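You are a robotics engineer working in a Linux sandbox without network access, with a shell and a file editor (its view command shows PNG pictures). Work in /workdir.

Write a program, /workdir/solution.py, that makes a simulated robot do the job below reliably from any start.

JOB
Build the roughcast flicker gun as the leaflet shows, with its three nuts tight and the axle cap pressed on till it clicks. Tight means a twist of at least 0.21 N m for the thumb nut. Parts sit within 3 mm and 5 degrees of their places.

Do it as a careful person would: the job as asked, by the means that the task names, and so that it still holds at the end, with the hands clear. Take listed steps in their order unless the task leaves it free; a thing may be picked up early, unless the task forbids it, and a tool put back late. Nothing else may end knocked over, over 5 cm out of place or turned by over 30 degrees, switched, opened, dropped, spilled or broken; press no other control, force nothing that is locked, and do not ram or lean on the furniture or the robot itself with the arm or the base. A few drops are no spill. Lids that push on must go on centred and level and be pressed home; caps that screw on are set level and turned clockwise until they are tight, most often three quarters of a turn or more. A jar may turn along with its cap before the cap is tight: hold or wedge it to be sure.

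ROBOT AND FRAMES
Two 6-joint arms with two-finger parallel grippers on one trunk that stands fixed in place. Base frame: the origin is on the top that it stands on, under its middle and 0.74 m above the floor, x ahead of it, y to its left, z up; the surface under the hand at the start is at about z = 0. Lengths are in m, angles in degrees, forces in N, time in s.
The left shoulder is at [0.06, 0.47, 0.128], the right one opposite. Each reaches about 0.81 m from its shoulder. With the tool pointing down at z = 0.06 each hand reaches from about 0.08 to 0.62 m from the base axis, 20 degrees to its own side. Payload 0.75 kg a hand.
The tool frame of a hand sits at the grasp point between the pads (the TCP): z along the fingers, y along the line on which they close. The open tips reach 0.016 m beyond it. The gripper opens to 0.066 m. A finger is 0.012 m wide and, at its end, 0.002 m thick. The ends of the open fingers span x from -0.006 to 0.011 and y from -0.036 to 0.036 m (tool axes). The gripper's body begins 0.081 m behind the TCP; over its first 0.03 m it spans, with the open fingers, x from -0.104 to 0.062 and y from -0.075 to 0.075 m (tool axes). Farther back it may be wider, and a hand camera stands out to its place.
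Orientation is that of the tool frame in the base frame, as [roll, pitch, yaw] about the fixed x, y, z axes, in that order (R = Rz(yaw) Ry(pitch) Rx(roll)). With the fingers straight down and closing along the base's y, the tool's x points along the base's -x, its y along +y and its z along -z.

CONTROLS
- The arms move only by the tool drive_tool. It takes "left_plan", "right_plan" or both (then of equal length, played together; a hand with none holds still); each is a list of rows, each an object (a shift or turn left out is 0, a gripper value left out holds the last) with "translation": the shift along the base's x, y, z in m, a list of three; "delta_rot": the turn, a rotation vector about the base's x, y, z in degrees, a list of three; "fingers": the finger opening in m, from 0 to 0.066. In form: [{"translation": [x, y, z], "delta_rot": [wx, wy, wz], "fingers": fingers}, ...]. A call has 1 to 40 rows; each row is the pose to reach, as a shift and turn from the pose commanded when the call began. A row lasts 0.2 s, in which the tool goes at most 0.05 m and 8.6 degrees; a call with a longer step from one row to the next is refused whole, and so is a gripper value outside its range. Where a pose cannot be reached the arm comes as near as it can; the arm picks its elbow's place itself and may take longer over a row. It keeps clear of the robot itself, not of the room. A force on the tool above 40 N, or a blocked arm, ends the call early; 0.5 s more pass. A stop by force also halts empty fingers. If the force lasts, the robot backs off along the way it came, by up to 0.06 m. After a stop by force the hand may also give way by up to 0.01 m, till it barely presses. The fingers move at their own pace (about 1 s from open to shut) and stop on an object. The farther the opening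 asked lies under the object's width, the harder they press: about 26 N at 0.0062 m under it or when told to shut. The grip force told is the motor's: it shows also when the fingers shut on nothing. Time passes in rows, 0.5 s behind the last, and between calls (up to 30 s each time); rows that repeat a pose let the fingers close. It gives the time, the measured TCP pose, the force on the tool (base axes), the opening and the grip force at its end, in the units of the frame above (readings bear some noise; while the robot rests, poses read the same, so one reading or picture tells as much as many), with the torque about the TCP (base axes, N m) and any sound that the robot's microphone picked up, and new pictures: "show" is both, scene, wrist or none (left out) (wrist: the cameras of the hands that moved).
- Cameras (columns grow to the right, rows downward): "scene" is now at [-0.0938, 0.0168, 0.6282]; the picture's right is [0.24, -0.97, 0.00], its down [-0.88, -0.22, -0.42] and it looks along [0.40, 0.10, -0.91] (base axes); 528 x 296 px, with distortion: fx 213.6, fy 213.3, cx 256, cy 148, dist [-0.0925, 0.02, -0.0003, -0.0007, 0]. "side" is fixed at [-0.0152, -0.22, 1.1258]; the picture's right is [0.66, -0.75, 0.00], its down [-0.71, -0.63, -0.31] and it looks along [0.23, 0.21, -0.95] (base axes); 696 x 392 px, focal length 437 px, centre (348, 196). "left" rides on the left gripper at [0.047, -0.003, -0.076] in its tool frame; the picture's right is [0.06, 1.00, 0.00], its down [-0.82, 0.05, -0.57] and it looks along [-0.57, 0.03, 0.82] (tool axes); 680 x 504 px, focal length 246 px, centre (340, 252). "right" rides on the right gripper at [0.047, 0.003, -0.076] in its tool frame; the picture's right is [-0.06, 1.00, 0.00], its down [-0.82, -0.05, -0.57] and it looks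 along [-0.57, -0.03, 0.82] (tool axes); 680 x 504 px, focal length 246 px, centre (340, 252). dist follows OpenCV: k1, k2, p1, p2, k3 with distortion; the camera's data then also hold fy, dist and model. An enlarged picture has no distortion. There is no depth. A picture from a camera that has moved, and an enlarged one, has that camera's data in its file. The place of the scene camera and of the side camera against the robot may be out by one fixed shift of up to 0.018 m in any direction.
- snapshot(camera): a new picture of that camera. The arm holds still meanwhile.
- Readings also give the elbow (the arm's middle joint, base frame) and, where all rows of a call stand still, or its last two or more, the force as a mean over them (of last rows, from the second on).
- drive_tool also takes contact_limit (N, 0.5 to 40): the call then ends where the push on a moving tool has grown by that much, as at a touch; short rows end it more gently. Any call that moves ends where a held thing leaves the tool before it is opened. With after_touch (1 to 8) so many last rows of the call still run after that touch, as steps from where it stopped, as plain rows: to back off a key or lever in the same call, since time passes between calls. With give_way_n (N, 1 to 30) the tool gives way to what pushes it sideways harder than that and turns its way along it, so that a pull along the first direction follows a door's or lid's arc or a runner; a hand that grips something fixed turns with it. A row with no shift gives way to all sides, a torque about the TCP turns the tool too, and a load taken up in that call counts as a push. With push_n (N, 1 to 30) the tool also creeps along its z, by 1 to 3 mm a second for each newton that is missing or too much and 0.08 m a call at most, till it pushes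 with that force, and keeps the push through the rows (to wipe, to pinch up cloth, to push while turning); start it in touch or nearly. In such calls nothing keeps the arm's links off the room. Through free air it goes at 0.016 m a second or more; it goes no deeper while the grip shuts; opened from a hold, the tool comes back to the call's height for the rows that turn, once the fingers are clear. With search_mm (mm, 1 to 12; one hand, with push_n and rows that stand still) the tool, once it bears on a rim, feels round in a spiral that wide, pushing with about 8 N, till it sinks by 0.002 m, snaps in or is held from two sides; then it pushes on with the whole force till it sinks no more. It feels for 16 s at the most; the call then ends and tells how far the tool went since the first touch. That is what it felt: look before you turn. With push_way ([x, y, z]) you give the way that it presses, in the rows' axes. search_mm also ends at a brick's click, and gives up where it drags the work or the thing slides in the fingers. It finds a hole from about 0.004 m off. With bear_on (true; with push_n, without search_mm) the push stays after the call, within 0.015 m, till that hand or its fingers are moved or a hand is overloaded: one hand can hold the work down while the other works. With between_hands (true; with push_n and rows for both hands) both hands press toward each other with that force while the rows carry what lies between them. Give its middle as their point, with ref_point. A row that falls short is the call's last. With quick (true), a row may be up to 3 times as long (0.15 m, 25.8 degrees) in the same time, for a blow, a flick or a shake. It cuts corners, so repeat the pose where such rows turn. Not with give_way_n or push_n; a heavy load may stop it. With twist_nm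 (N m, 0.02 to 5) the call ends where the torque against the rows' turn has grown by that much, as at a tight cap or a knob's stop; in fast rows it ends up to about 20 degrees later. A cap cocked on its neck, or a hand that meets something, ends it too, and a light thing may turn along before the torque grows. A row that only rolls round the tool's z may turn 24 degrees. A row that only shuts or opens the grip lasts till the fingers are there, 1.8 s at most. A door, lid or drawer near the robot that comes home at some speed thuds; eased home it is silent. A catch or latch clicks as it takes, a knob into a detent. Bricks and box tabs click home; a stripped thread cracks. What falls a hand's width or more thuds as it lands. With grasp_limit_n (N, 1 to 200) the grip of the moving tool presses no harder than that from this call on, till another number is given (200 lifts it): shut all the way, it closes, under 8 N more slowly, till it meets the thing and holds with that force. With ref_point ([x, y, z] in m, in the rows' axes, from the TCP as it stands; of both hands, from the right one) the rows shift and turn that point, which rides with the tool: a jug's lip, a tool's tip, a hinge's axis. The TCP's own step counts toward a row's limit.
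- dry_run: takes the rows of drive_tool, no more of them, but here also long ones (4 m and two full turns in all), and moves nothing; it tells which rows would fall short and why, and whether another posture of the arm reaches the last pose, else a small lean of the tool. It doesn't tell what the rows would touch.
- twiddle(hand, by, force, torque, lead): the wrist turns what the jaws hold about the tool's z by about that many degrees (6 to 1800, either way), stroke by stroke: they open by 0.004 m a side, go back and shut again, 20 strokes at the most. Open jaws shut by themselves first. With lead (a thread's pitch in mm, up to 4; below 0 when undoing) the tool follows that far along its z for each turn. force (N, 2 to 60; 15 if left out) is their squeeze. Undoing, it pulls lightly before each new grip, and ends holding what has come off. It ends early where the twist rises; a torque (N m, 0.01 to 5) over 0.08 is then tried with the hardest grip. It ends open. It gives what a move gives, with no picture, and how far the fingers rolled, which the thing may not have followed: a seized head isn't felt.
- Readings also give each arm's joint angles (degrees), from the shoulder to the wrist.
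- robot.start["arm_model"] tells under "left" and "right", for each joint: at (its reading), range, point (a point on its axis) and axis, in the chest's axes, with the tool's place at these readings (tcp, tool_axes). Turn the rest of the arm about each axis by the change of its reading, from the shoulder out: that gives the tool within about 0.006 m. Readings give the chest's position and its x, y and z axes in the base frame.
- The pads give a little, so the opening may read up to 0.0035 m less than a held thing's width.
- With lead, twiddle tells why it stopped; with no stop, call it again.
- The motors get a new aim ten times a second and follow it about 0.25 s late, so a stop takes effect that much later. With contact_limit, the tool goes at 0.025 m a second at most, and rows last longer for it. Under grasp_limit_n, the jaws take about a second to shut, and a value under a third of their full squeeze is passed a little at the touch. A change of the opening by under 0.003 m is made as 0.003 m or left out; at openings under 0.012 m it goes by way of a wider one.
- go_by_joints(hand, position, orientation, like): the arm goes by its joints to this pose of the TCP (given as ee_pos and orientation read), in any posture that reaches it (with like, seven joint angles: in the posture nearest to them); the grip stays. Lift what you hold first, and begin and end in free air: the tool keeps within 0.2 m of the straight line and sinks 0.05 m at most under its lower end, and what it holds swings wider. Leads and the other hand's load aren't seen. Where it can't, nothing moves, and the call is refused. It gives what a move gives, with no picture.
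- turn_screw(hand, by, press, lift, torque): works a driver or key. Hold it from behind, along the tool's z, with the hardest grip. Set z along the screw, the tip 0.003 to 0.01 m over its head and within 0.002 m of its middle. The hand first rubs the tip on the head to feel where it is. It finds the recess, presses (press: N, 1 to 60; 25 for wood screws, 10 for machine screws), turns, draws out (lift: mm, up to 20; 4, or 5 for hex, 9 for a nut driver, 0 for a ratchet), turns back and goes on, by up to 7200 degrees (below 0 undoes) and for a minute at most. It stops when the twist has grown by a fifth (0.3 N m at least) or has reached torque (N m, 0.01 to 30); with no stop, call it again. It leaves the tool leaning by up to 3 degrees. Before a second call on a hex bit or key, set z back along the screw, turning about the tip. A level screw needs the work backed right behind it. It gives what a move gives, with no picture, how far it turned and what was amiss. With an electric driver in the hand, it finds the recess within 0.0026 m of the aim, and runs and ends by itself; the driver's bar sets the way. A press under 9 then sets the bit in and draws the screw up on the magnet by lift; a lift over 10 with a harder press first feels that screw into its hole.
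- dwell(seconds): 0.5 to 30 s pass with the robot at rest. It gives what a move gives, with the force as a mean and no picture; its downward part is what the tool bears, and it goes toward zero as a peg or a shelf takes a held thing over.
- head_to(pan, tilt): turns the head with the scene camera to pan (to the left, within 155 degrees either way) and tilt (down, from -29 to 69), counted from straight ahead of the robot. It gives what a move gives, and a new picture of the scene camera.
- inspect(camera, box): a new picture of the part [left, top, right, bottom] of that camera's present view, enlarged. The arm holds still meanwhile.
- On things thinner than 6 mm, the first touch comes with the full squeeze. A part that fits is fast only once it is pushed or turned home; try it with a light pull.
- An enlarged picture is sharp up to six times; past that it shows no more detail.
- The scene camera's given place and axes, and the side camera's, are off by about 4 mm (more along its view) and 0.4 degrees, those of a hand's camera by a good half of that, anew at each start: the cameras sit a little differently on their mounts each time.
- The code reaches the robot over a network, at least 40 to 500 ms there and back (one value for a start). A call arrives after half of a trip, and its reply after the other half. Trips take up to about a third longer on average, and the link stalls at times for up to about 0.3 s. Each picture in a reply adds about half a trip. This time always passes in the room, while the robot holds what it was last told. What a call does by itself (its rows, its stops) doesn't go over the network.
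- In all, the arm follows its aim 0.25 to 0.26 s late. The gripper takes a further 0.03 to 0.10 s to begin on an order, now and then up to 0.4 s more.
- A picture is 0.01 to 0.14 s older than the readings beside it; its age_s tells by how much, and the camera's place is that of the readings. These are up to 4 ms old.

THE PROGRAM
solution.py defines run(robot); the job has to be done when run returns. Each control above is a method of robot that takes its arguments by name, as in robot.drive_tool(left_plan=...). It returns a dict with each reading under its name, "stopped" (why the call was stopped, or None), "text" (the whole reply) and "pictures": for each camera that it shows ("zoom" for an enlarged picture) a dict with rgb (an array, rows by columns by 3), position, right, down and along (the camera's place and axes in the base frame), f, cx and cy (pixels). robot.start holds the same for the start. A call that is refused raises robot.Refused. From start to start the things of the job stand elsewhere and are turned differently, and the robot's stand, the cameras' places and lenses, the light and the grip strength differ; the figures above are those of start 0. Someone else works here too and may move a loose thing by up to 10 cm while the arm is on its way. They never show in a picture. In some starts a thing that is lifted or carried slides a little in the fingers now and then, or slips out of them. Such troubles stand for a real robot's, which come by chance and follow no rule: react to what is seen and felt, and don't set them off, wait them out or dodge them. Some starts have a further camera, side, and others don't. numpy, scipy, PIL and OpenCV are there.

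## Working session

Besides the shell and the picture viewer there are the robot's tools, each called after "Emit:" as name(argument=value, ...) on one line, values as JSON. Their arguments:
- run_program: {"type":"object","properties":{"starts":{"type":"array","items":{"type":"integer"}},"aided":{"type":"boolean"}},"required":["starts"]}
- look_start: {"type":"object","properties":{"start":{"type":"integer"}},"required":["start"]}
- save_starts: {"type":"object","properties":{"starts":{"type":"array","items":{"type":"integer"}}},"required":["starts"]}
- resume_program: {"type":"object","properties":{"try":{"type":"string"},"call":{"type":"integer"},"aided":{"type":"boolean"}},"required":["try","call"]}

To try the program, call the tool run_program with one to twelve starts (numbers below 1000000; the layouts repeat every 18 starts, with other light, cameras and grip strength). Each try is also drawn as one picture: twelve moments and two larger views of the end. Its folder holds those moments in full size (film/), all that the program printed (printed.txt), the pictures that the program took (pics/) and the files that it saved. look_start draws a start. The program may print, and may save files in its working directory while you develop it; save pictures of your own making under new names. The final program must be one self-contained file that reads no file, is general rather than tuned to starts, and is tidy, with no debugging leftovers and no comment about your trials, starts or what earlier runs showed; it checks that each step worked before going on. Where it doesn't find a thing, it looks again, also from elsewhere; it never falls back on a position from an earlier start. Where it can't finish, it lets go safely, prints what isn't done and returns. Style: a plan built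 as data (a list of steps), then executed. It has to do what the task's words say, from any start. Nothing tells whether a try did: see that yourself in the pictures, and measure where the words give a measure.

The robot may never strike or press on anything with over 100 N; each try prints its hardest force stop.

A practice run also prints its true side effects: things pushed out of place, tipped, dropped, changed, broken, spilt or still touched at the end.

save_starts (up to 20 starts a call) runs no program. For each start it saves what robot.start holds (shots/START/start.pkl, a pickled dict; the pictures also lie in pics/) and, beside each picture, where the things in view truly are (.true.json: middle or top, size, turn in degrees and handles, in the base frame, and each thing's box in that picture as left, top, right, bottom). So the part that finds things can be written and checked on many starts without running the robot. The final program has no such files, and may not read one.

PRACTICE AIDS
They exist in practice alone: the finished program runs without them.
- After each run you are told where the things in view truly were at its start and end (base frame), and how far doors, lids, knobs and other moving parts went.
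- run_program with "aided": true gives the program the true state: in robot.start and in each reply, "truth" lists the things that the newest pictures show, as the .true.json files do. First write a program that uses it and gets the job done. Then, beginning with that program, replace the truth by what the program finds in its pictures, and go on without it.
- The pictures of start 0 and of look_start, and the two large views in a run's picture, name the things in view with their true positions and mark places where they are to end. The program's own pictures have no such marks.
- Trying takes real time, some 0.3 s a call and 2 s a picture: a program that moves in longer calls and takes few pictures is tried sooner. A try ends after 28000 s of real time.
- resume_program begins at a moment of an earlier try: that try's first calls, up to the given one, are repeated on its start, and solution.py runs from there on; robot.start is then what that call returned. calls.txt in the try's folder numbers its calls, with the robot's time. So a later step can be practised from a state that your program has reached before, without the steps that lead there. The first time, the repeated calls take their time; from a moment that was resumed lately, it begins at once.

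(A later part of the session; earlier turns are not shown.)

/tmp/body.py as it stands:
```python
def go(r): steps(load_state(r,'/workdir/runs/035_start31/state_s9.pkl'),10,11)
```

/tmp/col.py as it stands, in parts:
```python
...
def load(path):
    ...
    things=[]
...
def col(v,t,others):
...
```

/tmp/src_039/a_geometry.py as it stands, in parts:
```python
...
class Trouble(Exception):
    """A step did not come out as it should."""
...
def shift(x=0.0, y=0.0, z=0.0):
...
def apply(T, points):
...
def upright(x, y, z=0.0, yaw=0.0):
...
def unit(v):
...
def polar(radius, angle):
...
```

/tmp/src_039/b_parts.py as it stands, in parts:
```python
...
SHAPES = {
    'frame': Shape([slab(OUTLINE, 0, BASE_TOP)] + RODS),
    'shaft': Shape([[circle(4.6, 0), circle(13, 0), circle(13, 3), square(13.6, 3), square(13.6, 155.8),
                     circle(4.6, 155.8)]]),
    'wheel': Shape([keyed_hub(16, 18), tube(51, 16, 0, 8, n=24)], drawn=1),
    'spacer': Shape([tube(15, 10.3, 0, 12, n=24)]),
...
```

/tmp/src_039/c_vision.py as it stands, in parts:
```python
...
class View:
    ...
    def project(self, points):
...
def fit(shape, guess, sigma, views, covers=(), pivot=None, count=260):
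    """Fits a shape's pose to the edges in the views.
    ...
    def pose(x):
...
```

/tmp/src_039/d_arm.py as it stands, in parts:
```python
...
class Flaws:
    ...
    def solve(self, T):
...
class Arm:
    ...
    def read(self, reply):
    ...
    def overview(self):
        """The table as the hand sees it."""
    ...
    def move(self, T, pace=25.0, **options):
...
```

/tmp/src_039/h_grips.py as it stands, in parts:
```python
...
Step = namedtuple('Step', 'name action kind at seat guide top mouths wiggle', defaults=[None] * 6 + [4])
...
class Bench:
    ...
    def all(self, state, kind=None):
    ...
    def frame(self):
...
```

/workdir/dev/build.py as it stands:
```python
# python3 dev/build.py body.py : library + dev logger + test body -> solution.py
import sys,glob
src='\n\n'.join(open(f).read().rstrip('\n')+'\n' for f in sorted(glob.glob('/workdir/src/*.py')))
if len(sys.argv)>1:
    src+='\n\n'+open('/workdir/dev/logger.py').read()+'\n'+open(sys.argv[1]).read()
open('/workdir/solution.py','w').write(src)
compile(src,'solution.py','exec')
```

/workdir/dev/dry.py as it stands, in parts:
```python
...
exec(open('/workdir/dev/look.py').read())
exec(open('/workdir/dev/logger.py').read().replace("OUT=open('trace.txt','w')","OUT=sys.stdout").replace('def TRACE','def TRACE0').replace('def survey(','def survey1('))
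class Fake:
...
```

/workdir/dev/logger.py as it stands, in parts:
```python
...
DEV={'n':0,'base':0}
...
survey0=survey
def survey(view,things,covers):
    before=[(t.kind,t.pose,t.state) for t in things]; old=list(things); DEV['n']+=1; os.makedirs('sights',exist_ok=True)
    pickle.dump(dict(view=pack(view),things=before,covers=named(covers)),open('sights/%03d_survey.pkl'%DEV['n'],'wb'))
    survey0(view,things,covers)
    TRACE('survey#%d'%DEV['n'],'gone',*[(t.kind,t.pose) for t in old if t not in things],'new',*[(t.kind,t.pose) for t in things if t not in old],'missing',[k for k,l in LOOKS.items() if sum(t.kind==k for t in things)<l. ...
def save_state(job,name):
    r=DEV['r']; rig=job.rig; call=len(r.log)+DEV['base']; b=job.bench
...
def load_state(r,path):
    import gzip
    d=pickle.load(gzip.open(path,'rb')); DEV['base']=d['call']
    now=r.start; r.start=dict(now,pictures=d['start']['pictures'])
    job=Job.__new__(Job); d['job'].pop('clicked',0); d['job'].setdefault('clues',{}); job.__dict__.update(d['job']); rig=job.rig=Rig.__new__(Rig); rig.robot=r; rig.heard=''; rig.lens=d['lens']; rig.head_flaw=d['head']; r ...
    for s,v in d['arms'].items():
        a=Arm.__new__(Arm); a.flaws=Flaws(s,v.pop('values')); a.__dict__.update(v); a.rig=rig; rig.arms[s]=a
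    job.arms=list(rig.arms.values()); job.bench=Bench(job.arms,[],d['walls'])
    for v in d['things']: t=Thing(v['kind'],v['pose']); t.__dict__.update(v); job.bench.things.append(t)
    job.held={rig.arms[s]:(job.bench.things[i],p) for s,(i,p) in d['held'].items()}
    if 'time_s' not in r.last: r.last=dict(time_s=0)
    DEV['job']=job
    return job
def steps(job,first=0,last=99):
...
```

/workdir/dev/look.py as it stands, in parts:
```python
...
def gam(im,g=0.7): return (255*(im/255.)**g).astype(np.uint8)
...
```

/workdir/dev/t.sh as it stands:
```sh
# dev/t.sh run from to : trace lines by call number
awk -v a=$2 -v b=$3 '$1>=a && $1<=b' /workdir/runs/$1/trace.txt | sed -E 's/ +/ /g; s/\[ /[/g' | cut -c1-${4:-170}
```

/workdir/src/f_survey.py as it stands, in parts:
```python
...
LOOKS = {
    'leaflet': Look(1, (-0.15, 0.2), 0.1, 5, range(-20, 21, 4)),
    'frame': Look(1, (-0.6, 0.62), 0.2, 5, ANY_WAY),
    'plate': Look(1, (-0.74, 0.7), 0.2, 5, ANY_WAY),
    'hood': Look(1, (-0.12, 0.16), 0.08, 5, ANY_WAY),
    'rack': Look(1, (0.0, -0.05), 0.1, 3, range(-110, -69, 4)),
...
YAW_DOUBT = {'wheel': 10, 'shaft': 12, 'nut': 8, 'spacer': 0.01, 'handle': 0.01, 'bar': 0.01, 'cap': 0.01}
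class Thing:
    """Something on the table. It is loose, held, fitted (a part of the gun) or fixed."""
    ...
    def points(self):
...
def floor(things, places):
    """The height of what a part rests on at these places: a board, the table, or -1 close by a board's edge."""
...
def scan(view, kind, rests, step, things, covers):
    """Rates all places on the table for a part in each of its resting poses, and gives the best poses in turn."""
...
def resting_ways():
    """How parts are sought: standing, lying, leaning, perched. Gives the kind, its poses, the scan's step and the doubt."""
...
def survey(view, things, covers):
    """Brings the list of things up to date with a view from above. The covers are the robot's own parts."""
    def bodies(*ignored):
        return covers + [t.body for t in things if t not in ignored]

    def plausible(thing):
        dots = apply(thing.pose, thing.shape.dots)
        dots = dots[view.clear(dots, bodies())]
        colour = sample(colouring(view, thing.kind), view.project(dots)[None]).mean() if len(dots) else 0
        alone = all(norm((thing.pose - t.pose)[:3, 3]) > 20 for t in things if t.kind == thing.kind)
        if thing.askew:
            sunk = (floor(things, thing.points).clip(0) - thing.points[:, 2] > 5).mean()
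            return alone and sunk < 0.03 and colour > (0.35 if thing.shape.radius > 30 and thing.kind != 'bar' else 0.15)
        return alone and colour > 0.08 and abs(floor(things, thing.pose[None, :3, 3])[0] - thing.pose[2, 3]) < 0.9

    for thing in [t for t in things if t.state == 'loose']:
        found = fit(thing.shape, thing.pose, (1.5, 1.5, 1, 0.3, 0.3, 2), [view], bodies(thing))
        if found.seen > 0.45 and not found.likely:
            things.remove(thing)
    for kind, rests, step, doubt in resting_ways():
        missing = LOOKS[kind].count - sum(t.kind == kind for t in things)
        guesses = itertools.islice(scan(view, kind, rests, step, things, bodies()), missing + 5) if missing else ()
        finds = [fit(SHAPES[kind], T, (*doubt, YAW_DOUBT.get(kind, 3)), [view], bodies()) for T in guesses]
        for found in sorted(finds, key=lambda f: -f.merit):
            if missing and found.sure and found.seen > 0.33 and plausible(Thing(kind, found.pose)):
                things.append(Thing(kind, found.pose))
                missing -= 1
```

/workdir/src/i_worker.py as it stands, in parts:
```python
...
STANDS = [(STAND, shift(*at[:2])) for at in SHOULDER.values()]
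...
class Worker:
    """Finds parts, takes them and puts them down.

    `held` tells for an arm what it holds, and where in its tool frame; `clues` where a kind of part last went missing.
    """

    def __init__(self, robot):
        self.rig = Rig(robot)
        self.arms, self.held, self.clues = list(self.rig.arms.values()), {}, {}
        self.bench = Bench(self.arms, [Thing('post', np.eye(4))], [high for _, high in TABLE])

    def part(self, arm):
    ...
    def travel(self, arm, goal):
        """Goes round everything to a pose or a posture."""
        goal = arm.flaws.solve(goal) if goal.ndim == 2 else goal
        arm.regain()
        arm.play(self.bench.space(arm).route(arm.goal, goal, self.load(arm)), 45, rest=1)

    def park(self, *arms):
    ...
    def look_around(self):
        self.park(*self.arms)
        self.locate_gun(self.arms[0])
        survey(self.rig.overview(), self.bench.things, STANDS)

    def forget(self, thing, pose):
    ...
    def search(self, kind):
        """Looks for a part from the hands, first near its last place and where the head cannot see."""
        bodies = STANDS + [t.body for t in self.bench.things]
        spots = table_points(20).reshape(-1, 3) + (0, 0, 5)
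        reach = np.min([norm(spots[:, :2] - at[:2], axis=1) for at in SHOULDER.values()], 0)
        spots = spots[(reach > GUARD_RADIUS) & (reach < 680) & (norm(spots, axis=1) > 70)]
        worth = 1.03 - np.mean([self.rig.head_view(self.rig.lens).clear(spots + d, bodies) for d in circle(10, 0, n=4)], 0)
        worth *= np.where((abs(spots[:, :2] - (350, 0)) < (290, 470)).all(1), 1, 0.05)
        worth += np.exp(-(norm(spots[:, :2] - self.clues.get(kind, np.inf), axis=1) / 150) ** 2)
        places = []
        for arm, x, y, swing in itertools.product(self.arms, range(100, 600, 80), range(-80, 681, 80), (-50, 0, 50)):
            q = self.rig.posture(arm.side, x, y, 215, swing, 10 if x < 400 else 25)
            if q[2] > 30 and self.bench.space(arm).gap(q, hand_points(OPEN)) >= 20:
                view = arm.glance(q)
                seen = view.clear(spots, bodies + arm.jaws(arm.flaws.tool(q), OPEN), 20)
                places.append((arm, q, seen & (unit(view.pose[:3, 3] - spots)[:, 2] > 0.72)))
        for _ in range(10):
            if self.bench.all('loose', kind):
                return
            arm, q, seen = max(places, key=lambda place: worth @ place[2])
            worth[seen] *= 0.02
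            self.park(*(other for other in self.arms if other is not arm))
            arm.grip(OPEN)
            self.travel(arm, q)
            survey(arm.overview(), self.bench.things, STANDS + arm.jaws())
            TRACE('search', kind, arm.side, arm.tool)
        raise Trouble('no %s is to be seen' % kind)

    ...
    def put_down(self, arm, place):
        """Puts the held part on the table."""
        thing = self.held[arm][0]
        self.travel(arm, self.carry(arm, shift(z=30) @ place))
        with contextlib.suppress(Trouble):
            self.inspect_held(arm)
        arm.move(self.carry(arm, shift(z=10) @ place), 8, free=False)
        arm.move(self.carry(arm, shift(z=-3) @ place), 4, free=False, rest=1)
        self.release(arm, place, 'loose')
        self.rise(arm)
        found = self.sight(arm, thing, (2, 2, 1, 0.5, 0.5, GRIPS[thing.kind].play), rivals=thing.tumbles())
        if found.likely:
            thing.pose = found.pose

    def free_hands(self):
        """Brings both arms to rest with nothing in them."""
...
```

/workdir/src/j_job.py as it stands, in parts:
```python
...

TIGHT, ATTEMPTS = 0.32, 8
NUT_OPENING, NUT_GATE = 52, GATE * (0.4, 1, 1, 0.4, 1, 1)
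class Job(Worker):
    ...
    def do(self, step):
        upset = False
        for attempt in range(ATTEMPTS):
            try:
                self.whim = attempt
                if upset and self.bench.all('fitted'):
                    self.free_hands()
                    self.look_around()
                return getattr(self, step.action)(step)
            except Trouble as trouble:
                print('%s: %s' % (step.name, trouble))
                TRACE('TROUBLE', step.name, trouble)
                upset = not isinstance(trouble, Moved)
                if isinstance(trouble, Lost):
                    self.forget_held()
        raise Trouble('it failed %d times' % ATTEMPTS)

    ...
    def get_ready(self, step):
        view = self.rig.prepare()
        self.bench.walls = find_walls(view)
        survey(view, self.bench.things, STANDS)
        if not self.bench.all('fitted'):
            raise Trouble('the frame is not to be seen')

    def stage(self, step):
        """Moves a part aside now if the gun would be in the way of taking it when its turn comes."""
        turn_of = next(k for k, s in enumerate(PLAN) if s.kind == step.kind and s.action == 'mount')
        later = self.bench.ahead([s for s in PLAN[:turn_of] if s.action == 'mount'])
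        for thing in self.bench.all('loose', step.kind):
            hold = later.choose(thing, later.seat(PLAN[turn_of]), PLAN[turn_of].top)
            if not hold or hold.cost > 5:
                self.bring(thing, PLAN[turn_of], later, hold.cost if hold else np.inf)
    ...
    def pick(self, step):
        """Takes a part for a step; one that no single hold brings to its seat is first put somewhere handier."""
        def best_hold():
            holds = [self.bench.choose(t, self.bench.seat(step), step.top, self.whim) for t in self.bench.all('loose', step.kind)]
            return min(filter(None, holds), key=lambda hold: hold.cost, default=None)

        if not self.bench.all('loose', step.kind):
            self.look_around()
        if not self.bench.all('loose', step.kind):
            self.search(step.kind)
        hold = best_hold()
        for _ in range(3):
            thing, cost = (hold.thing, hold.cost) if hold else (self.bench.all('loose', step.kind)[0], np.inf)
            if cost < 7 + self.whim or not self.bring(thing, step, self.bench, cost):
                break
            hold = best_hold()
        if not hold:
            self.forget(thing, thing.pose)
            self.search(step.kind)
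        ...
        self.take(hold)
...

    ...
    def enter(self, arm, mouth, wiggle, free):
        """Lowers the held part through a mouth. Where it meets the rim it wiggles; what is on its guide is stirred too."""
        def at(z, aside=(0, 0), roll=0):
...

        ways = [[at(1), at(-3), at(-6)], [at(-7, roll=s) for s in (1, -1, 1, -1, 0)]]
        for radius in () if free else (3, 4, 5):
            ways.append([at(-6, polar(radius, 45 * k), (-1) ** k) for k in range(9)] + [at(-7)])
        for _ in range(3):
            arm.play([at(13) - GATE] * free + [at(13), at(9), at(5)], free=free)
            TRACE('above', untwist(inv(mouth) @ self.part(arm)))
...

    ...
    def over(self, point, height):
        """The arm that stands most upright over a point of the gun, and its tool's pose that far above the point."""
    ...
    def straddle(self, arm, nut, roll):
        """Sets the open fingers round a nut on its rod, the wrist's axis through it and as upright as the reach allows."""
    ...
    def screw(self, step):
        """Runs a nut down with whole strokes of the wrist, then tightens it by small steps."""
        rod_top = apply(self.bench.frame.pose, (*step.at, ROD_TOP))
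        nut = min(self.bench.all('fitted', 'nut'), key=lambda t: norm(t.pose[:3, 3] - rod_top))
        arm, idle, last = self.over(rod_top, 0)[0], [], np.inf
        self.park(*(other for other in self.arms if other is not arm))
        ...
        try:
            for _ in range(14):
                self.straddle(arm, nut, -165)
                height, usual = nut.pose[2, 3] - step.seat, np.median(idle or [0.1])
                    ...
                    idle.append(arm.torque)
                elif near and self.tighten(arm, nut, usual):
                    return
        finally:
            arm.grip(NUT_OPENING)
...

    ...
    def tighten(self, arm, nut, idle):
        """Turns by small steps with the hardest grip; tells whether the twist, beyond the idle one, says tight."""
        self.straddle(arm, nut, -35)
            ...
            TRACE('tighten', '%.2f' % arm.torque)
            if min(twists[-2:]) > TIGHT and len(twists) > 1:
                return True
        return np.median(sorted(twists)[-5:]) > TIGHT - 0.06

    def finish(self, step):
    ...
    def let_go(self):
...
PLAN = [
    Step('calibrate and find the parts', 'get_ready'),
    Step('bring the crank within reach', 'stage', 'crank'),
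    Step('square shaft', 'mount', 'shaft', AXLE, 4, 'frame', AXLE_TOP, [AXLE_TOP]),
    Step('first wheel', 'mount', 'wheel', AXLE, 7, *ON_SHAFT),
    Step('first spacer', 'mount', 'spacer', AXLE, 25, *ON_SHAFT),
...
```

```bash
cd /workdir; cat > /tmp/b2.py <<'E'
exec(open('/tmp/col.py').read().split("if __name__")[0])
ims=[]
for path,c in (('runs/040_start63/sights/073_survey.pkl',(285,635,56)),('runs/040_start63/sights/079_survey.pkl',(308,452,56))):
    v,things,covers=load(path)
    u=v.project(np.array(c,float)).astype(int)
    im=gam(v.rgb)[max(u[1]-110,0):u[1]+110,max(u[0]-140,0):max(u[0]-140,0)+280]
    ims.append(cv2.resize(im,None,fx=2.4,fy=2.4,interpolation=cv2.INTER_CUBIC))
    bodies=covers+[t.body for t in things]
    f=fit(SHAPES['handle'],upright(*c[:2]),(2,2,.2,.1,.1,.01),[v],bodies); t=Thing('handle',f.pose)
    print(u,v.size,v.pose[:3,3],f.pose[:3,3],f.score,f.firm,f.seen,col(v,t,bodies))
    print([T[:3,3].round() for T in itertools.islice(scan(v,'handle',[np.eye(4)],2,things,bodies),8)])
h=min(i.shape[0] for i in ims)
cv2.imwrite('/tmp/m.png',np.hstack([i[:h] for i in ims])[...,::-1])
E
python3 /tmp/b2.py; bash dev/t.sh 040_start63 281 386 130 | grep -v "peck" | head -50
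```

```text
[143 518] [1520  900] [-91.06   4.19 633.18] [291.96 634.94   0.05] 0.5323448341466828 0.3789042009038829 1.0112688474948335 0.4387640474799074
[array([292., 634.,   0.])]
[159 532] [1520  900] [ 312.9  -450.93  277.63] [307.91 451.79   0.  ] 0.5960432297879311 0.4632021212893668 0.3384615384615384 0.26891421191137155
[array([306., 514.,   0.]), array([306., 536.,  14.]), array([308., 452.,   0.])]
281 473s sight#47 wheel <346.0 138.1 66.6 y-84.2 t0.9> d [-0.2 -0.1 -0.4 0.9 -0.2 0.2] m 0.69/0.65 seen 0.55
281 473s seated third wheel (0.50 0.90) 1.34
281 473s STATE s7 281
281 473s == third spacer right 5.66 <605.9 -255.6 0.0 y0.0 t0.0> <-0.0 -5.2 20.1 y90.0 t140.0> 60 0.00
286 483s sight#48 spacer <606.3 -256.4 1.3 y-3.4 t0.1> d [0.4 -0.7 1.3 0. -0.1 -3.4] m 0.86/0.81 seen 1.00
288 488s at grip [1.91 -0.62 -1.03] [1.91 -0.62 -1.03 0.51 -0.04 -0.05]
289 490s shut 28.80 [2.35 0.45 0.74 0.17 -0.12 0.06]
292 492s sight#49 spacer <606.9 -256.2 51.1 y-3.2 t0.4> d [-0.3 -0.1 -0.2 0.1 -0.1 -0. ] m 0.89/0.76 seen 0.98
292 492s in hand 28.80 [-0.28 -0.06 -0.27 0.11 -0.07 0. ]
293 492s sight#50 frame <346.2 137.5 -0.0 y-84.4 t0.0> d [-1.1 -0.6 -0. -0. -0. 0. ] m 0.82/0.80 seen 0.75
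296 499s sight#51 spacer <341.1 143.0 192.8 y-23.8 t0.5> d [0. -0.1 -0.1 -0.1 -0. -0. ] m 0.82/0.70 seen 1.00
296 499s in hand 28.80 [-0. -0.12 -0.08 -0.08 0.01 0. ]
297 499s sight#52 shaft <346.7 139.0 2.6 y-83.8 t0.3> d [0.1 2. 0.5 0. -0.3 0.8] m 0.65/0.50 seen 0.34
299 503s above [-0.35 0.58 4.22 -0.01 0.37 -0.18]
303 509s above [2.36 0.61 2.51 0.13 0.23 -0.29]
307 514s above [2.46 -0.23 9.48 0.5 0.04 0.07]
312 520s sight#53 frame <346.2 137.5 -0.1 y-84.4 t0.0> d [0.6 -1.8 -0.1 -0. -0. -0. ] m 0.76/0.72 seen 0.67
315 522s sight#54 spacer <365.0 108.5 190.3 y-24.0 t0.3> d [-0. -0. 0.1 -0.3 0. -0. ] m 0.82/0.68 seen 0.99
315 522s in hand 28.80 [0. -0.02 -0.02 -0.27 0. -0.01]
316 522s sight#55 shaft <346.2 138.0 3.2 y-84.8 t0.4> d [0.3 1.1 0.6 0.2 -0.1 -1. ] m 0.72/0.68 seen 0.37
318 526s above [0.16 -1.31 7.03 0.2 -0.01 -0.22]
322 532s above [0.29 -0.54 6.62 0.08 0.2 -0.17]
326 538s above [-1.41 -1.19 7. -0.06 0.34 -0.22]
331 543s sight#56 frame <346.1 137.5 -0.0 y-84.4 t0.0> d [-0.1 -0.7 -0. -0. -0. -0. ] m 0.77/0.74 seen 0.67
334 546s sight#57 spacer <316.2 121.7 194.3 y-24.8 t0.1> d [-0.1 -0.1 0.1 -0. 0. -0. ] m 0.83/0.71 seen 0.98
334 546s in hand 28.80 [0. -0.03 -0.02 -0.05 0.01 -0.01]
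335 546s sight#58 shaft <345.9 138.0 3.4 y-84.0 t0.4> d [0.1 0.3 0.2 -0.3 0. 0.8] m 0.73/0.71 seen 0.38
337 549s above [-0.42 -2.34 11.81 0.02 0.11 0.16]
341 555s above [1.08 0.38 9.87 0.54 -0.13 -0.02]
345 561s above [-2.7 -0.74 10.24 0.6 0.11 0.14]
350 567s sight#59 frame <346.1 137.5 -0.0 y-84.4 t0.0> d [-0.2 -1.2 -0. -0. -0. 0. ] m 0.78/0.74 seen 0.66
353 568s sight#60 spacer <312.0 158.3 192.1 y-23.4 t0.5> d [-0. 0. -0. -0. -0. -0.] m 0.83/0.69 seen 0.98
353 568s in hand 28.80 [-0. 0.01 -0.02 -0.01 -0.01 0. ]
354 568s sight#61 shaft <344.1 136.3 3.6 y-84.9 t1.4> d [1.7 -0.7 0.2 -0.8 -0.5 -0.9] m 0.72/0.61 seen 0.34
356 572s above [1.66 0.07 7.29 0.32 0.23 -0.32]
360 578s above [0.97 -1.53 6.7 0.13 0.06 -0.26]
364 584s above [1.08 -0.32 16.44 0.96 -0.07 -0.21]
369 590s sight#62 frame <346.1 137.6 -0.0 y-84.4 t0.0> d [-0.3 -1.4 -0. -0. -0. -0. ] m 0.79/0.76 seen 0.66
372 592s sight#63 spacer <380.6 78.4 196.2 y-24.9 t0.5> d [0. -0.1 0.1 -0. -0. -0. ] m 0.82/0.68 seen 0.98
372 592s in hand 28.80 [0. -0.01 -0.02 -0.03 0. -0. ]
373 592s sight#64 shaft <345.9 133.2 5.6 y-84.8 t0.8> d [3.5 2.9 2. 1. 0.1 0.1] m 0.69/0.67 seen 0.39
375 596s above [-0.07 -0.62 8.94 0.05 0.05 -0.05]
379 602s above [-0.18 1.04 8.32 0.36 0.09 -0. ]
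382 610s down [-0.3 1.15 1.71 0.65 -0.2 0.11] [2.4 1.7 2. ] None
386 613s sight#65 spacer <345.8 137.7 85.9 y-24.4 t0.2> d [-1.2 2.1 0.9 0.2 0. -0. ] m 0.84/0.83 seen 0.65
386 613s seated third spacer (2.56 0.20) 1.68
386 613s STATE s8 386
386 613s == fourth wheel right 6.39 <165.0 -288.3 0.0 y71.4 t0.0> <2.6 4.5 27.6 y-120.0 t140.0> -90 0.00
```

View /tmp/m.png

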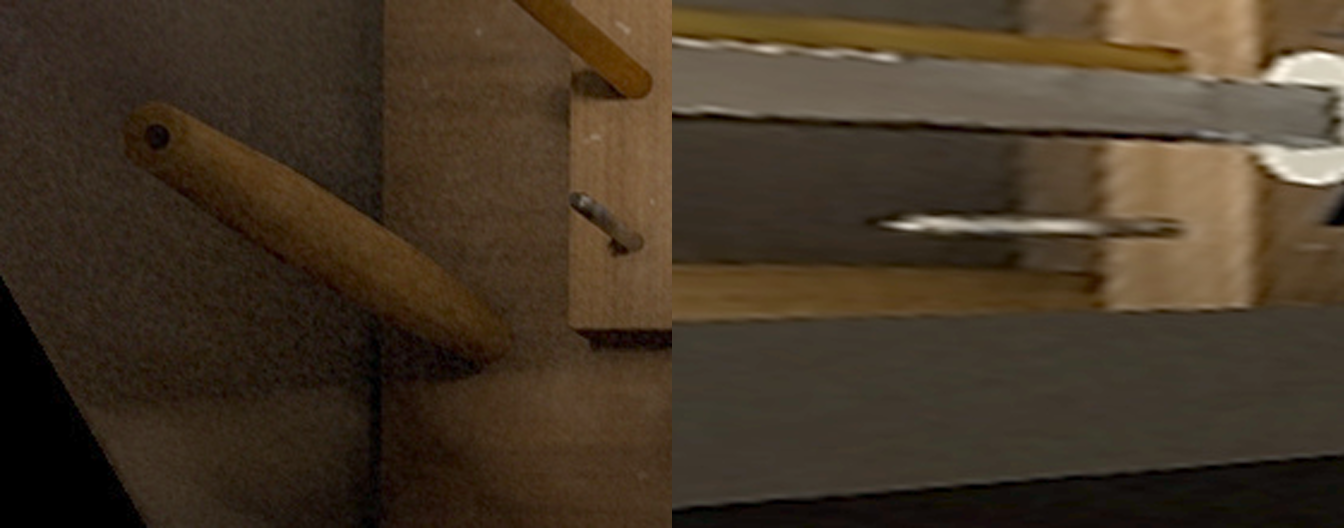

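```bash
cd /workdir; bash dev/t.sh 040_start63 299 382 100 | grep "peck\|above" | awk '{print $1,$3,$4,$5,$6,$10,$11,$12}' | tr '\n' ';' | cut -c1-2600; echo; python3 - <<'E'
import glob,re,collections
rows=[]
for f in sorted(glob.glob('/workdir/runs/0[34][0589]_start*/trace.txt')):
    cur=None
    for l in open(f):
        w=l.split()
        if len(w)<3: continue
        if w[2]=='==':
            m=re.search(r'== (.*) (left|right) ([\d.]+) <.*?> <.* t([\d.]+)>',l); cur=[f[14:25],m[1],m[2],float(m[3]),180-float(m[4]),0]; rows.append(cur)
        if w[2]=='above' and cur: cur[5]+=1
print(len(rows))
for lo,hi in ((0,1),(1,2),(2,3),(3,4),(4,5),(5,6),(6,7),(7,99)):
    r=[x for x in rows if lo<=x[3]<hi and any(k in x[1] for k in('spacer','wheel','crank'))]
    print(lo,hi,len(r),collections.Counter(min(x[5],7) for x in r).most_common())
print([x for x in rows if x[5]>5])
E
```

```text
299 above [-0.35 0.58 4.22   ;300 peck [-0.49 0.6 0. [4.5 9. 2.8];301 peck [-0.89 0.27 0.4 [0.7 -0.2 1.3];303 above [2.36 0.61 2.51   ;304 peck [1.94 0.79 0.23 [5. 10. 4.6];305 peck [0.19 0.01 0.02 [0.7 1.9 0.7];307 above [2.46 -0.23 9.48   ;308 peck [1.4 -0.81 -0.66 [4.1 9.2 5.1];309 peck [-0.67 -0.83 -1.01 [2.1 3.4 0.6];318 above [0.16 -1.31 7.03   ;319 peck [-0.27 0.28 -0.78 ] [4.6 10.7;320 peck [0.51 -0.59 -1.75 [1.3 4.4 0.7];322 above [0.29 -0.54 6.62   ;323 peck [0.56 -0.09 -1.3 [3.9 11.4 2.7];324 peck [0.46 -0.58 -1.6 [4.5 11. 2.6];326 above [-1.41 -1.19 7.   ;327 peck [-1.54 0.34 0.02 [4.2 11.3 2.5];328 peck [-1.77 0.39 -0.08 [2.7 6.8 2.7];337 above [-0.42 -2.34 11.81   ;338 peck [-0.61 0.63 1.55 [3.5 9.6 2.6];339 peck [-0.44 -0.18 -1.08 [1.6 2.5 -1.5];341 above [1.08 0.38 9.87   ;342 peck [0.22 -0.4 -1.62 [4. 9.8 2.;343 peck [-0.14 -1.19 -1.65 [0.4 -1.3 -1.4];345 above [-2.7 -0.74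 10.24   ;346 peck [-2.79 -0.02 1.62 [4.2 9.1 0.9];347 peck [-1.77 -0.99 -0.07 [-0.2 -1.9 -1.8];356 above [1.66 0.07 7.29   ;357 peck [0.89 -0.56 -1.69 [4.9 11. 2.1];358 peck [0.6 -0.82 -1.8 [4.9 8.7 2.1];360 above [0.97 -1.53 6.7   ;361 peck [-0.06 -0.69 -0.24 [3.6 11.1 1.2];362 peck [-0.34 -0.46 0.42 [2.1 4.1 -0.3];364 above [1.08 -0.32 16.44   ;365 peck [0.5 0.6 6. [3.6 7.5 2.;366 peck [-1.34 -0.72 -0.32 [1.3 2.9 -0.6];375 above [-0.07 -0.62 8.94   ;376 peck [-0.35 0.32 -1.08 [3.3 11.7 2.9];377 peck [0.12 0.11 -1.35 [3. 5.5 0.6];379 above [-0.18 1.04 8.32 ]  ;380 peck [-0.11 1.08 -3.18 [5.2 11. 1.1];381 peck [0.12 0.41 -6.48 [5.6 9.1 -1.;

722
0 1 41 [(1, 34), (2, 4), (0, 3)]
1 2 129 [(1, 98), (2, 20), (0, 7), (3, 2), (7, 1), (4, 1)]
2 3 118 [(1, 92), (2, 12), (0, 9), (3, 3), (7, 1), (4, 1)]
3 4 25 [(1, 15), (2, 7), (4, 1), (3, 1), (0, 1)]
4 5 4 [(1, 3), (2, 1)]
5 6 13 [(1, 11), (7, 1), (2, 1)]
6 7 6 [(1, 5), (7, 1)]
7 99 0 []
[['035_start35', 'first wheel', 'left', 2.76, 10.0, 7], ['038_start46', 'handle', 'left', 1.2, 30.0, 6], ['039_start50', 'third wheel', 'right', 1.35, 20.0, 7], ['039_start58', 'upper plate', 'left', 0.4, 10.0, 7], ['040_start60', 'hood', 'right', 3.63, 30.0, 6], ['040_start62', 'set on the first nut', 'left', 0.07, 0.0, 6], ['040_start63', 'second spacer', 'right', 6.59, 40.0, 8], ['040_start63', 'third spacer', 'right', 5.66, 40.0, 14], ['040_start63', 'axle cap', 'right', 6.62, 40.0, 10], ['040_start65', 'hood', 'left', 0.72, 10.0, 6], ['040_start66', 'axle cap', 'right', 5.89, 40.0, 12]]
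```

```bash
cd /workdir; python3 - <<'E'
import re
for run,name in (('040_start62','set on the first nut'),('040_start66','axle cap'),('040_start63','axle cap'),('040_start60','hood'),('040_start65','hood'),('039_start50','third wheel')):
    on=False; out=[]
    for l in open('runs/%s/trace.txt'%run):
        w=l.split()
        if len(w)<3: continue
        if w[2]=='==': on=name in l
        if on and w[2] in('above','peck','down'):
            v=[float(x) for x in re.findall(r'-?\d+\.?\d*',l.split(w[2])[1])]
            out.append('%s(%.0f %.0f %.1f)'%(w[2][0],*v[:3])+('' if w[2]=='above' else 'f%.0f'%v[8]))
        if on and w[2].startswith('sight') and w[3] in('rod','axle','shaft'): out.append('['+' '.join(w[4:6])+']')
    print(run,name,' '.join(out)); print()
E
```

```text
040_start62 set on the first nut [<434.8 109.1] a(-0 -0 13.3) p(0 -1 2.1)f2 p(1 0 -3.0)f0 a(0 1 10.7) p(1 1 1.1)f1 p(0 1 -1.6)f1 a(1 1 6.3) p(1 0 -0.4)f3 p(1 0 -3.3)f2 [<435.1 109.1] a(1 1 9.9) p(1 0 -0.2)f4 p(1 0 -0.4)f2 a(-1 -1 6.7) p(0 -1 -1.6)f1 p(0 -0 -2.5)f1 a(-1 -1 7.0) p(0 -1 -4.6)f2 d(-0 -1 1.1)f2

040_start66 axle cap [<317.4 139.5] a(-0 -1 11.3) p(-1 -1 0.5)f4 p(-0 -0 -0.4)f4 a(0 2 4.9) p(-0 2 1.0)f4 p(-0 -1 -0.2)f0 a(-0 1 4.3) p(0 0 -0.4)f4 p(1 -0 -1.4)f0 [<317.7 139.6] a(-1 -0 7.5) p(-0 -1 -0.1)f3 p(1 -1 -1.5)f-1 a(1 0 7.2) p(1 -0 -0.9)f2 p(1 -1 -1.9)f3 a(-0 -1 8.1) p(-1 -1 0.3)f2 p(1 -1 -1.2)f-1 [<317.1 139.6] a(0 0 5.1) p(0 0 -0.3)f3 p(0 -0 -0.7)f1 a(1 -0 6.6) p(0 -0 -0.5)f3 p(0 -0 -0.6)f2 a(-0 0 5.6) p(-0 0 0.0)f3 p(0 -0 -0.8)f1 [<317.8 139.1] a(1 1 10.1) p(1 0 0.1)f3 p(0 -1 -2.2)f2 a(-0 0 8.3) p(-0 -0 -0.2)f4 p(0 -1 -1.7)f-0 a(-0 0 4.2) p(0 -1 -3.3)f2 p(1 -1 -5.5)f0 d(1 -1 2.7)f2

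040_start63 axle cap [<345.1 137.7] a(-2 -2 11.6) p(-2 -2 1.1)f5 p(-1 -2 1.1)f2 a(-1 -4 4.1) p(-3 -3 1.2)f3 p(-3 -3 0.9)f5 a(1 1 4.5) p(0 1 0.4)f4 p(1 -1 -0.5)f-3 [<344.8 137.5] a(1 -1 6.4) p(-0 -1 0.5)f1 p(1 -0 -3.0)f1 a(1 0 3.8) p(0 1 -0.8)f4 p(1 -1 -1.6)f-2 a(-0 0 6.2) p(-0 -0 -0.4)f5 p(1 -0 -1.6)f-3 [<345.1 137.6] a(0 -0 3.7) p(-1 0 -0.6)f4 p(-0 -0 -1.0)f3 a(-0 -1 11.6) p(-2 -0 0.7)f5 p(-2 -1 0.6)f3 a(1 2 2.8) p(0 0 -1.3)f4 p(0 -0 -1.7)f-1 [<344.8 137.9] a(-1 0 8.5) p(-0 1 -0.5)f5 p(1 0 -4.6)f0 d(1 0 3.9)f3

040_start60 hood a(2 0 1.9) p(-0 -1 -4.7)f2 a(-3 -3 10.4) p(-6 -7 3.3)f4 p(-8 -7 2.0)f2 p(-7 -7 0.4)f3 p(-7 -6 0.9)f4 p(-6 -5 1.4)f3 a(-2 -2 10.3) p(-6 -4 4.1)f3 p(-7 -5 2.9)f2 p(-5 -5 1.7)f3 p(-6 -4 1.1)f4 p(-6 -4 1.5)f4 a(-5 -2 12.4) p(-10 -3 9.3)f6 p(-11 -3 8.7)f3 p(-2 -2 -6.9)f1 d(-6 -3 102.3)f0 d(-6 -2 102.3)f1 a(1 -1 6.8) p(1 -0 -4.0)f0 a(0 -1 6.5) p(-0 -0 -2.7)f-0 p(0 -0 -6.0)f-1 d(-0 -1 -0.1)f-1

040_start65 hood a(0 1 3.7) p(-1 1 -1.5)f6 p(-1 0 -4.0)f-3 a(-1 0 8.4) p(-1 0 -1.5)f5 p(-1 0 -2.3)f2 p(-1 -1 -2.2)f5 p(-1 -3 -3.0)f4 p(-1 -3 -3.0)f5 a(0 -3 3.8) p(-0 -3 -2.5)f5 p(-0 -3 -3.4)f4 p(-1 -3 -3.3)f4 p(-1 -3 -3.1)f5 p(-1 -4 -3.3)f4 a(0 -3 4.3) p(0 -3 -2.9)f4 p(-0 -3 -3.5)f4 p(-1 -3 -3.2)f5 p(-1 -3 -3.2)f5 p(-0 -3 -3.3)f4 a(1 0 2.0) p(1 0 -7.8)f1 a(0 0 2.8) p(-0 0 -1.0)f4 p(-1 0 -2.0)f4 p(0 -0 -9.3)f-0 d(0 -0 -0.1)f4

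039_start50 third wheel [<346.3 28.4] a(-1 -3 6.3) p(-1 -1 -0.5)f4 p(-3 -2 -0.6)f-3 a(-1 -2 3.8) p(-2 -0 -2.5)f3 p(-1 -0 -2.6)f3 a(-1 -2 6.4) p(-0 -1 0.2)f2 p(-1 0 -3.2)f1 [<346.3 26.8] a(-1 1 7.6) p(-1 1 -2.6)f2 p(-2 1 -2.6)f1 a(-0 -2 7.1) p(0 -0 -0.4)f3 p(-1 -1 0.4)f-4 a(-1 -1 10.2) p(-1 1 1.1)f2 p(-2 1 -2.1)f-2 [<346.1 27.6] a(2 1 14.9) p(1 2 -2.7)f2 p(-1 1 -5.9)f-1 d(1 2 0.1)f4
```

```bash
cd /workdir; cp -r src /tmp/src_040; python3 - <<'E'
def edit(p,*pairs):
    s=open(p).read()
    for a,b in pairs:
        assert s.count(a)==1,(p,a,s.count(a)); s=s.replace(a,b)
    open(p,'w').write(s)
edit('src/f_survey.py',
('''    """Brings the list of things up to date with a view from above. The covers are the robot's own parts."""
''','''    """Brings the list of things up to date with a view from above. The covers are the robot's own parts.

    Gives, for kinds that are still missing, the place where something most like them was seen.
    """
'''),
('''        alone = all(norm((thing.pose - t.pose)[:3, 3]) > 20 for t in things if t.kind == thing.kind)
        if thing.askew:
            sunk = (floor(things, thing.points).clip(0) - thing.points[:, 2] > 5).mean()
            return alone and sunk < 0.03 and colour > (0.35 if thing.shape.radius > 30 and thing.kind != 'bar' else 0.15)
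        return alone and colour > 0.08 and abs(floor(things, thing.pose[None, :3, 3])[0] - thing.pose[2, 3]) < 0.9
''','''        alone = all(norm((thing.pose - t.pose)[:3, 3]) > 20 for t in things if t.kind == thing.kind)
        if not alone or unit((view.pose - thing.pose)[:3, 3])[2] < 0.45:
            return False
        if thing.askew:
            sunk = (floor(things, thing.points).clip(0) - thing.points[:, 2] > 5).mean()
            return sunk < 0.03 and colour > (0.35 if thing.shape.radius > 30 and thing.kind != 'bar' else 0.15)
        return colour > 0.08 and abs(floor(things, thing.pose[None, :3, 3])[0] - thing.pose[2, 3]) < 0.9

    def missing(kind):
        return LOOKS[kind].count - sum(t.kind == kind for t in things)
'''),
('''    for kind, rests, step, doubt in resting_ways():
        missing = LOOKS[kind].count - sum(t.kind == kind for t in things)
        guesses = itertools.islice(scan(view, kind, rests, step, things, bodies()), missing + 5) if missing else ()
        finds = [fit(SHAPES[kind], T, (*doubt, YAW_DOUBT.get(kind, 3)), [view], bodies()) for T in guesses]
        for found in sorted(finds, key=lambda f: -f.merit):
            if missing and found.sure and found.seen > 0.33 and plausible(Thing(kind, found.pose)):
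                things.append(Thing(kind, found.pose))
                missing -= 1
''','''    hints = []
    for kind, rests, step, doubt in (way for way in resting_ways() if missing(way[0])):
        guesses = itertools.islice(scan(view, kind, rests, step, things, bodies()), missing(kind) + 5)
        finds = [fit(SHAPES[kind], T, (*doubt, YAW_DOUBT.get(kind, 3)), [view], bodies()) for T in guesses]
        for found in sorted(finds, key=lambda f: -f.merit):
            thing = Thing(kind, found.pose)
            if missing(kind) and found.merit > 0.7 and plausible(thing):
                if found.sure and found.seen > 0.33:
                    things.append(thing)
                else:
                    hints.append((found.merit * found.seen, kind, apply(thing.pose, thing.shape.middle)[:2]))
    return {kind: place for _, kind, place in sorted(hints, key=lambda hint: hint[0]) if missing(kind)}
'''))
edit('src/i_worker.py',
('''`held` tells for an arm what it holds, and where in its tool frame; `clues` where a kind of part last went missing.''',
 '''`held` tells for an arm what it holds, and where in its tool frame. `clues` tells where a kind of part last
    went missing, and `hints` where the head saw something like it.'''),
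("self.arms, self.held, self.clues = list(self.rig.arms.values()), {}, {}","self.arms, self.held, self.clues, self.hints = list(self.rig.arms.values()), {}, {}, {}"),
("        survey(self.rig.overview(), self.bench.things, STANDS)\n","        self.hints = survey(self.rig.overview(), self.bench.things, STANDS)\n"),
("        worth += np.exp(-(norm(spots[:, :2] - self.clues.get(kind, np.inf), axis=1) / 150) ** 2)\n",
 "        for known, radius, weight in (self.clues, 150, 1), (self.hints, 40, 30):\n            worth += weight * np.exp(-(norm(spots[:, :2] - known.get(kind, np.inf), axis=1) / radius) ** 2)\n"),
("        goal = arm.flaws.solve(goal) if goal.ndim == 2 else goal\n","        goal = arm.flaws.solve(goal) if goal.ndim == 2 else goal\n        if np.isnan(goal).any():\n            raise Trouble('the %s arm cannot reach a pose' % arm.side)\n"))
edit('src/j_job.py',
("TIGHT, ATTEMPTS = 0.32, 8","TIGHT, SNUG, ATTEMPTS = 0.32, 0.26, 8"),
("            except Trouble as trouble:\n                print('%s: %s'","            except (Trouble, ValueError) as trouble:\n                print('%s: %s'"),
("if cost < 7 + self.whim or","if cost < 5 + self.whim or"),
('''        """Lowers the held part through a mouth. Where it meets the rim it wiggles; what is on its guide is stirred too."""''',
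 '''        """Lowers the held part through a mouth. Where it meets the rim it wiggles and tries again.

        A free part is sent deeper each time; one that is on its guide already is stirred round instead.
        """'''),
('''        ways = [[at(1), at(-3), at(-6)], [at(-7, roll=s) for s in (1, -1, 1, -1, 0)]]
        for radius in () if free else (3, 4, 5):
            ways.append([at(-6, polar(radius, 45 * k), (-1) ** k) for k in range(9)] + [at(-7)])
        for _ in range(3):
''','''        for depth in (7, 9.5, 12) if free else (7, 7, 7):
            ways = [[at(1), at(-3), at(1 - depth)], [at(-depth, roll=s) for s in (1, -1, 1, -1, 0)]]
            for radius in () if free else (3, 4, 5):
                ways.append([at(-6, polar(radius, 45 * k), (-1) ** k) for k in range(9)] + [at(-7)])
'''),
('''        """Runs a nut down with whole strokes of the wrist, then tightens it by small steps."""''',
 '''        """Runs a nut down with whole strokes of the wrist, then tightens it till it is found tight, or twice snug."""'''),
("arm, idle, last = self.over(rod_top, 0)[0], [], np.inf","arm, idle, twists, last = self.over(rod_top, 0)[0], [], [0], np.inf"),
("            for _ in range(14):\n                self.straddle(arm, nut, -165)","            for _ in range(16):\n                self.straddle(arm, nut, -165)"),
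('''                elif near and self.tighten(arm, nut, usual):
                    return
''','''                elif near:
                    twists.append(self.tighten(arm, nut, usual))
                    if twists[-1] > TIGHT or min(twists[-2:]) > SNUG:
                        return
'''),
('''tells whether the twist, beyond the idle one, says tight."""''','''gives the twist that the nut bore, beyond the idle one."""'''),
('''            if min(twists[-2:]) > TIGHT and len(twists) > 1:
                return True
        return np.median(sorted(twists)[-5:]) > TIGHT - 0.06
''','''            if min(twists[-2:]) > TIGHT and len(twists) > 1:
                return min(twists[-2:])
        return sorted(twists)[-3]
'''),
("        with contextlib.suppress(Trouble):\n            self.free_hands()","        with contextlib.suppress(Trouble, ValueError):\n            self.free_hands()"),
("            with contextlib.suppress(Trouble):\n                arm.move(shift(z=-apply","            with contextlib.suppress(Trouble, ValueError):\n                arm.move(shift(z=-apply"))
edit('dev/logger.py',("    survey0(view,things,covers)\n","    hints=survey0(view,things,covers)\n"),("if sum(t.kind==k for t in things)<l.count])\n","if sum(t.kind==k for t in things)<l.count],hints)\n    return hints\n"),("d['job'].setdefault('clues',{});","d['job'].setdefault('clues',{}); d['job'].setdefault('hints',{});"))
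E
sed -i 's/t0=time.time(); survey(v,things,covers)/t0=time.time(); h=survey(v,things,covers)/; s/for t in things if t not in old))$/for t in things if t not in old),h)/' /tmp/col.py
(python3 /tmp/col.py runs/040_start63/sights/{073,079,085}_survey.pkl runs/039_start57/sights/{001,076}_survey.pkl > /tmp/o1 &  python3 /tmp/col.py runs/039_start54/sights/081_survey.pkl runs/040_start6{3,7}/sights/001_survey.pkl > /tmp/o2; wait); cat /tmp/o1 /tmp/o2
```

```text
040_start63/sig 073 36s  {'handle': array([292.1 , 635.09])}
040_start63/sig 079 30s  {}
040_start63/sig 085 1s han 0.50 {}
039_start57/sig 001 39s lea 0.45 fra 0.80 pla 0.82 hoo 0.60 rac 0.74 cra 0.45 whe 0.72 whe 0.62 whe 0.63 whe 0.61 spa 0.60 spa 0.65 sha 0.52 han 0.83 bar 0.57 nut 0.60 nut 0.79 nut 0.66 cap 0.58 {'spacer': array([578.42, 674.07])}
039_start57/sig 076 3s bar<469 373 6 t91> 0.26 {}
039_start54/sig 081 6s bar<346 527 13 t98> 0.75 {}
040_start63/sig 001 86s lea 0.30 fra 0.72 pla 0.80 hoo 0.53 rac 0.76 cra 0.52 whe 0.34 whe 0.61 whe 0.54 whe 0.76 spa 0.60 spa 0.64 spa 0.57 sha 0.18 bar 0.67 nut 0.68 nut 0.59 nut 0.62 cap 0.60 {'handle': array([292.  , 635.06])}
040_start67/sig 001 51s lea 0.41 fra 0.75 pla 0.83 hoo 0.52 rac 0.75 cra 0.53 whe 0.66 whe 0.73 whe 0.52 whe 0.60 spa 0.73 spa 0.77 spa 0.77 sha 0.42 bar 0.65 nut 0.78 nut 0.91 nut 0.72 cap 0.61 han<478 555 19 t104> 0.73 {}
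```

```bash
cd /workdir; python3 - <<'E'
def edit(p,*pairs):
    s=open(p).read()
    for a,b in pairs:
        assert s.count(a)==1,(p,a,s.count(a)); s=s.replace(a,b)
    open(p,'w').write(s)
edit('src/j_job.py',
('''        if not self.bench.all('loose', step.kind):
            self.look_around()
        if not self.bench.all('loose', step.kind):
            self.search(step.kind)
        hold = best_hold()
''','''        self.find(step)
        hold = best_hold()
'''),
('''        survey(view, self.bench.things, STANDS)
        if not self.bench.all('fitted'):
            raise Trouble('the frame is not to be seen')
''','''        survey(view, self.bench.things, STANDS)
        if not self.bench.all('fitted'):
            raise Trouble('the frame is not to be seen')

    def find(self, step):
        """Makes sure that a loose part of a kind is known: the head looks again, and then the hands do."""
        if not self.bench.all('loose', step.kind):
            self.look_around()
        if not self.bench.all('loose', step.kind):
            self.search(step.kind)
'''),
('''    Step('calibrate and find the parts', 'get_ready'),
''','''    Step('calibrate and look over the table', 'get_ready'),
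    *(Step('find the ' + kind, 'find', kind) for kind in ('shaft', 'bar', 'handle', 'hood', 'crank')),
'''))
E
grep "STATE s2 " runs/040_start59/trace.txt
cat > /tmp/lg_body.py <<'E'
def go(r):
    job=load_state(r,'/workdir/runs/040_start59/state_s2.pkl'); DEV['k']=8
    def broken(*a): raise RuntimeError('test')
    job.lower=broken
    try: job.do(PLAN[8])
    except RuntimeError: job.let_go(); print('let go',job.held,[(t.kind,t.pose[:3,3].round()) for t in job.bench.all('loose','wheel')])
E
python3 dev/build.py /tmp/lg_body.py
```

```text
110 226s STATE s2 110
```

Emit:
resume_program(try="040_start59", call=110, aided=true)

```text
start 59: the program ran to its end; ended at 285 s after 29 calls; force stops 0; side effects: none; picture: runs/041_start59/film.png
truly, at the start (base frame, m): flicker gun frame middle [0.357, 0.043, 0.085], turned -85.0 degrees; square shaft middle [0.315, 0.46, 0.092], turned -90.0 degrees; spring comb wheel middle [0.226, 0.229, 0.009], turned -88.0 degrees; nylon spacer middle [0.342, -0.471, 0.006], turned -41.0 degrees; spring comb wheel middle [0.097, 0.266, 0.009], turned -1.0 degrees; nylon spacer middle [0.08, -0.261, 0.006], turned -97.0 degrees; spring comb wheel middle [0.238, -0.145, 0.009], turned -99.0 degrees; nylon spacer middle [0.424, -0.358, 0.006], turned 70.0 degrees; spring comb wheel middle [0.264, -0.286, 0.009], turned -91.0 degrees; flicker bar middle [0.38, 0.46, 0.07], turned -90.0 degrees; wooden carrying handle middle [0.301, 0.353, 0.056], turned -158.0 degrees; curved hood middle [0.412, -0.161, 0.056], turned -89.0 degrees; upper side plate middle [0.428, 0.277, 0.013], turned -90.0 degrees; crank middle [0.498, 0.023, 0.025], turned -88.0 degrees; thumb nut middle [0.137, 0.169, 0.007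], turned -35.0 degrees; thumb nut middle [0.194, 0.05, 0.007], turned -61.0 degrees
truly, at the end (base frame, m): flicker gun frame middle [0.357, 0.043, 0.085], turned -85.0 degrees; square shaft middle [0.354, 0.037, 0.082], turned -176.0 degrees; spring comb wheel middle [0.24, 0.16, 0.009], turned -175.0 degrees; nylon spacer middle [0.342, -0.471, 0.006], turned -41.0 degrees; spring comb wheel middle [0.097, 0.266, 0.009], turned -1.0 degrees; nylon spacer middle [0.08, -0.261, 0.006], turned -97.0 degrees; spring comb wheel middle [0.238, -0.145, 0.009], turned -99.0 degrees; nylon spacer middle [0.424, -0.358, 0.006], turned 70.0 degrees; spring comb wheel middle [0.264, -0.286, 0.009], turned -91.0 degrees; flicker bar middle [0.38, 0.46, 0.07], turned -90.0 degrees; wooden carrying handle middle [0.301, 0.353, 0.056], turned -158.0 degrees; curved hood middle [0.412, -0.161, 0.056], turned -89.0 degrees; upper side plate middle [0.428, 0.277, 0.013], turned -90.0 degrees; crank middle [0.137, -0.066, 0.025], turned -130.0 degrees; thumb nut middle [0.137, 0.169, 0.007], turned -35.0 degrees; thumb nut middle [0.194, 0.05, 0.007], turned -61.0 degrees
let go {} [('wheel', array([241., 162.,   0.])), ('wheel', array([ 268., -284.,    0.])), ('wheel', array([ 98., 266.,   0.])), ('wheel', array([ 241., -144.,    0.]))]
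wall 38 cpu 17 calls 29
```

```bash
cd /workdir; python3 dev/build.py dev/drop.py
```

```text
(no output)
```

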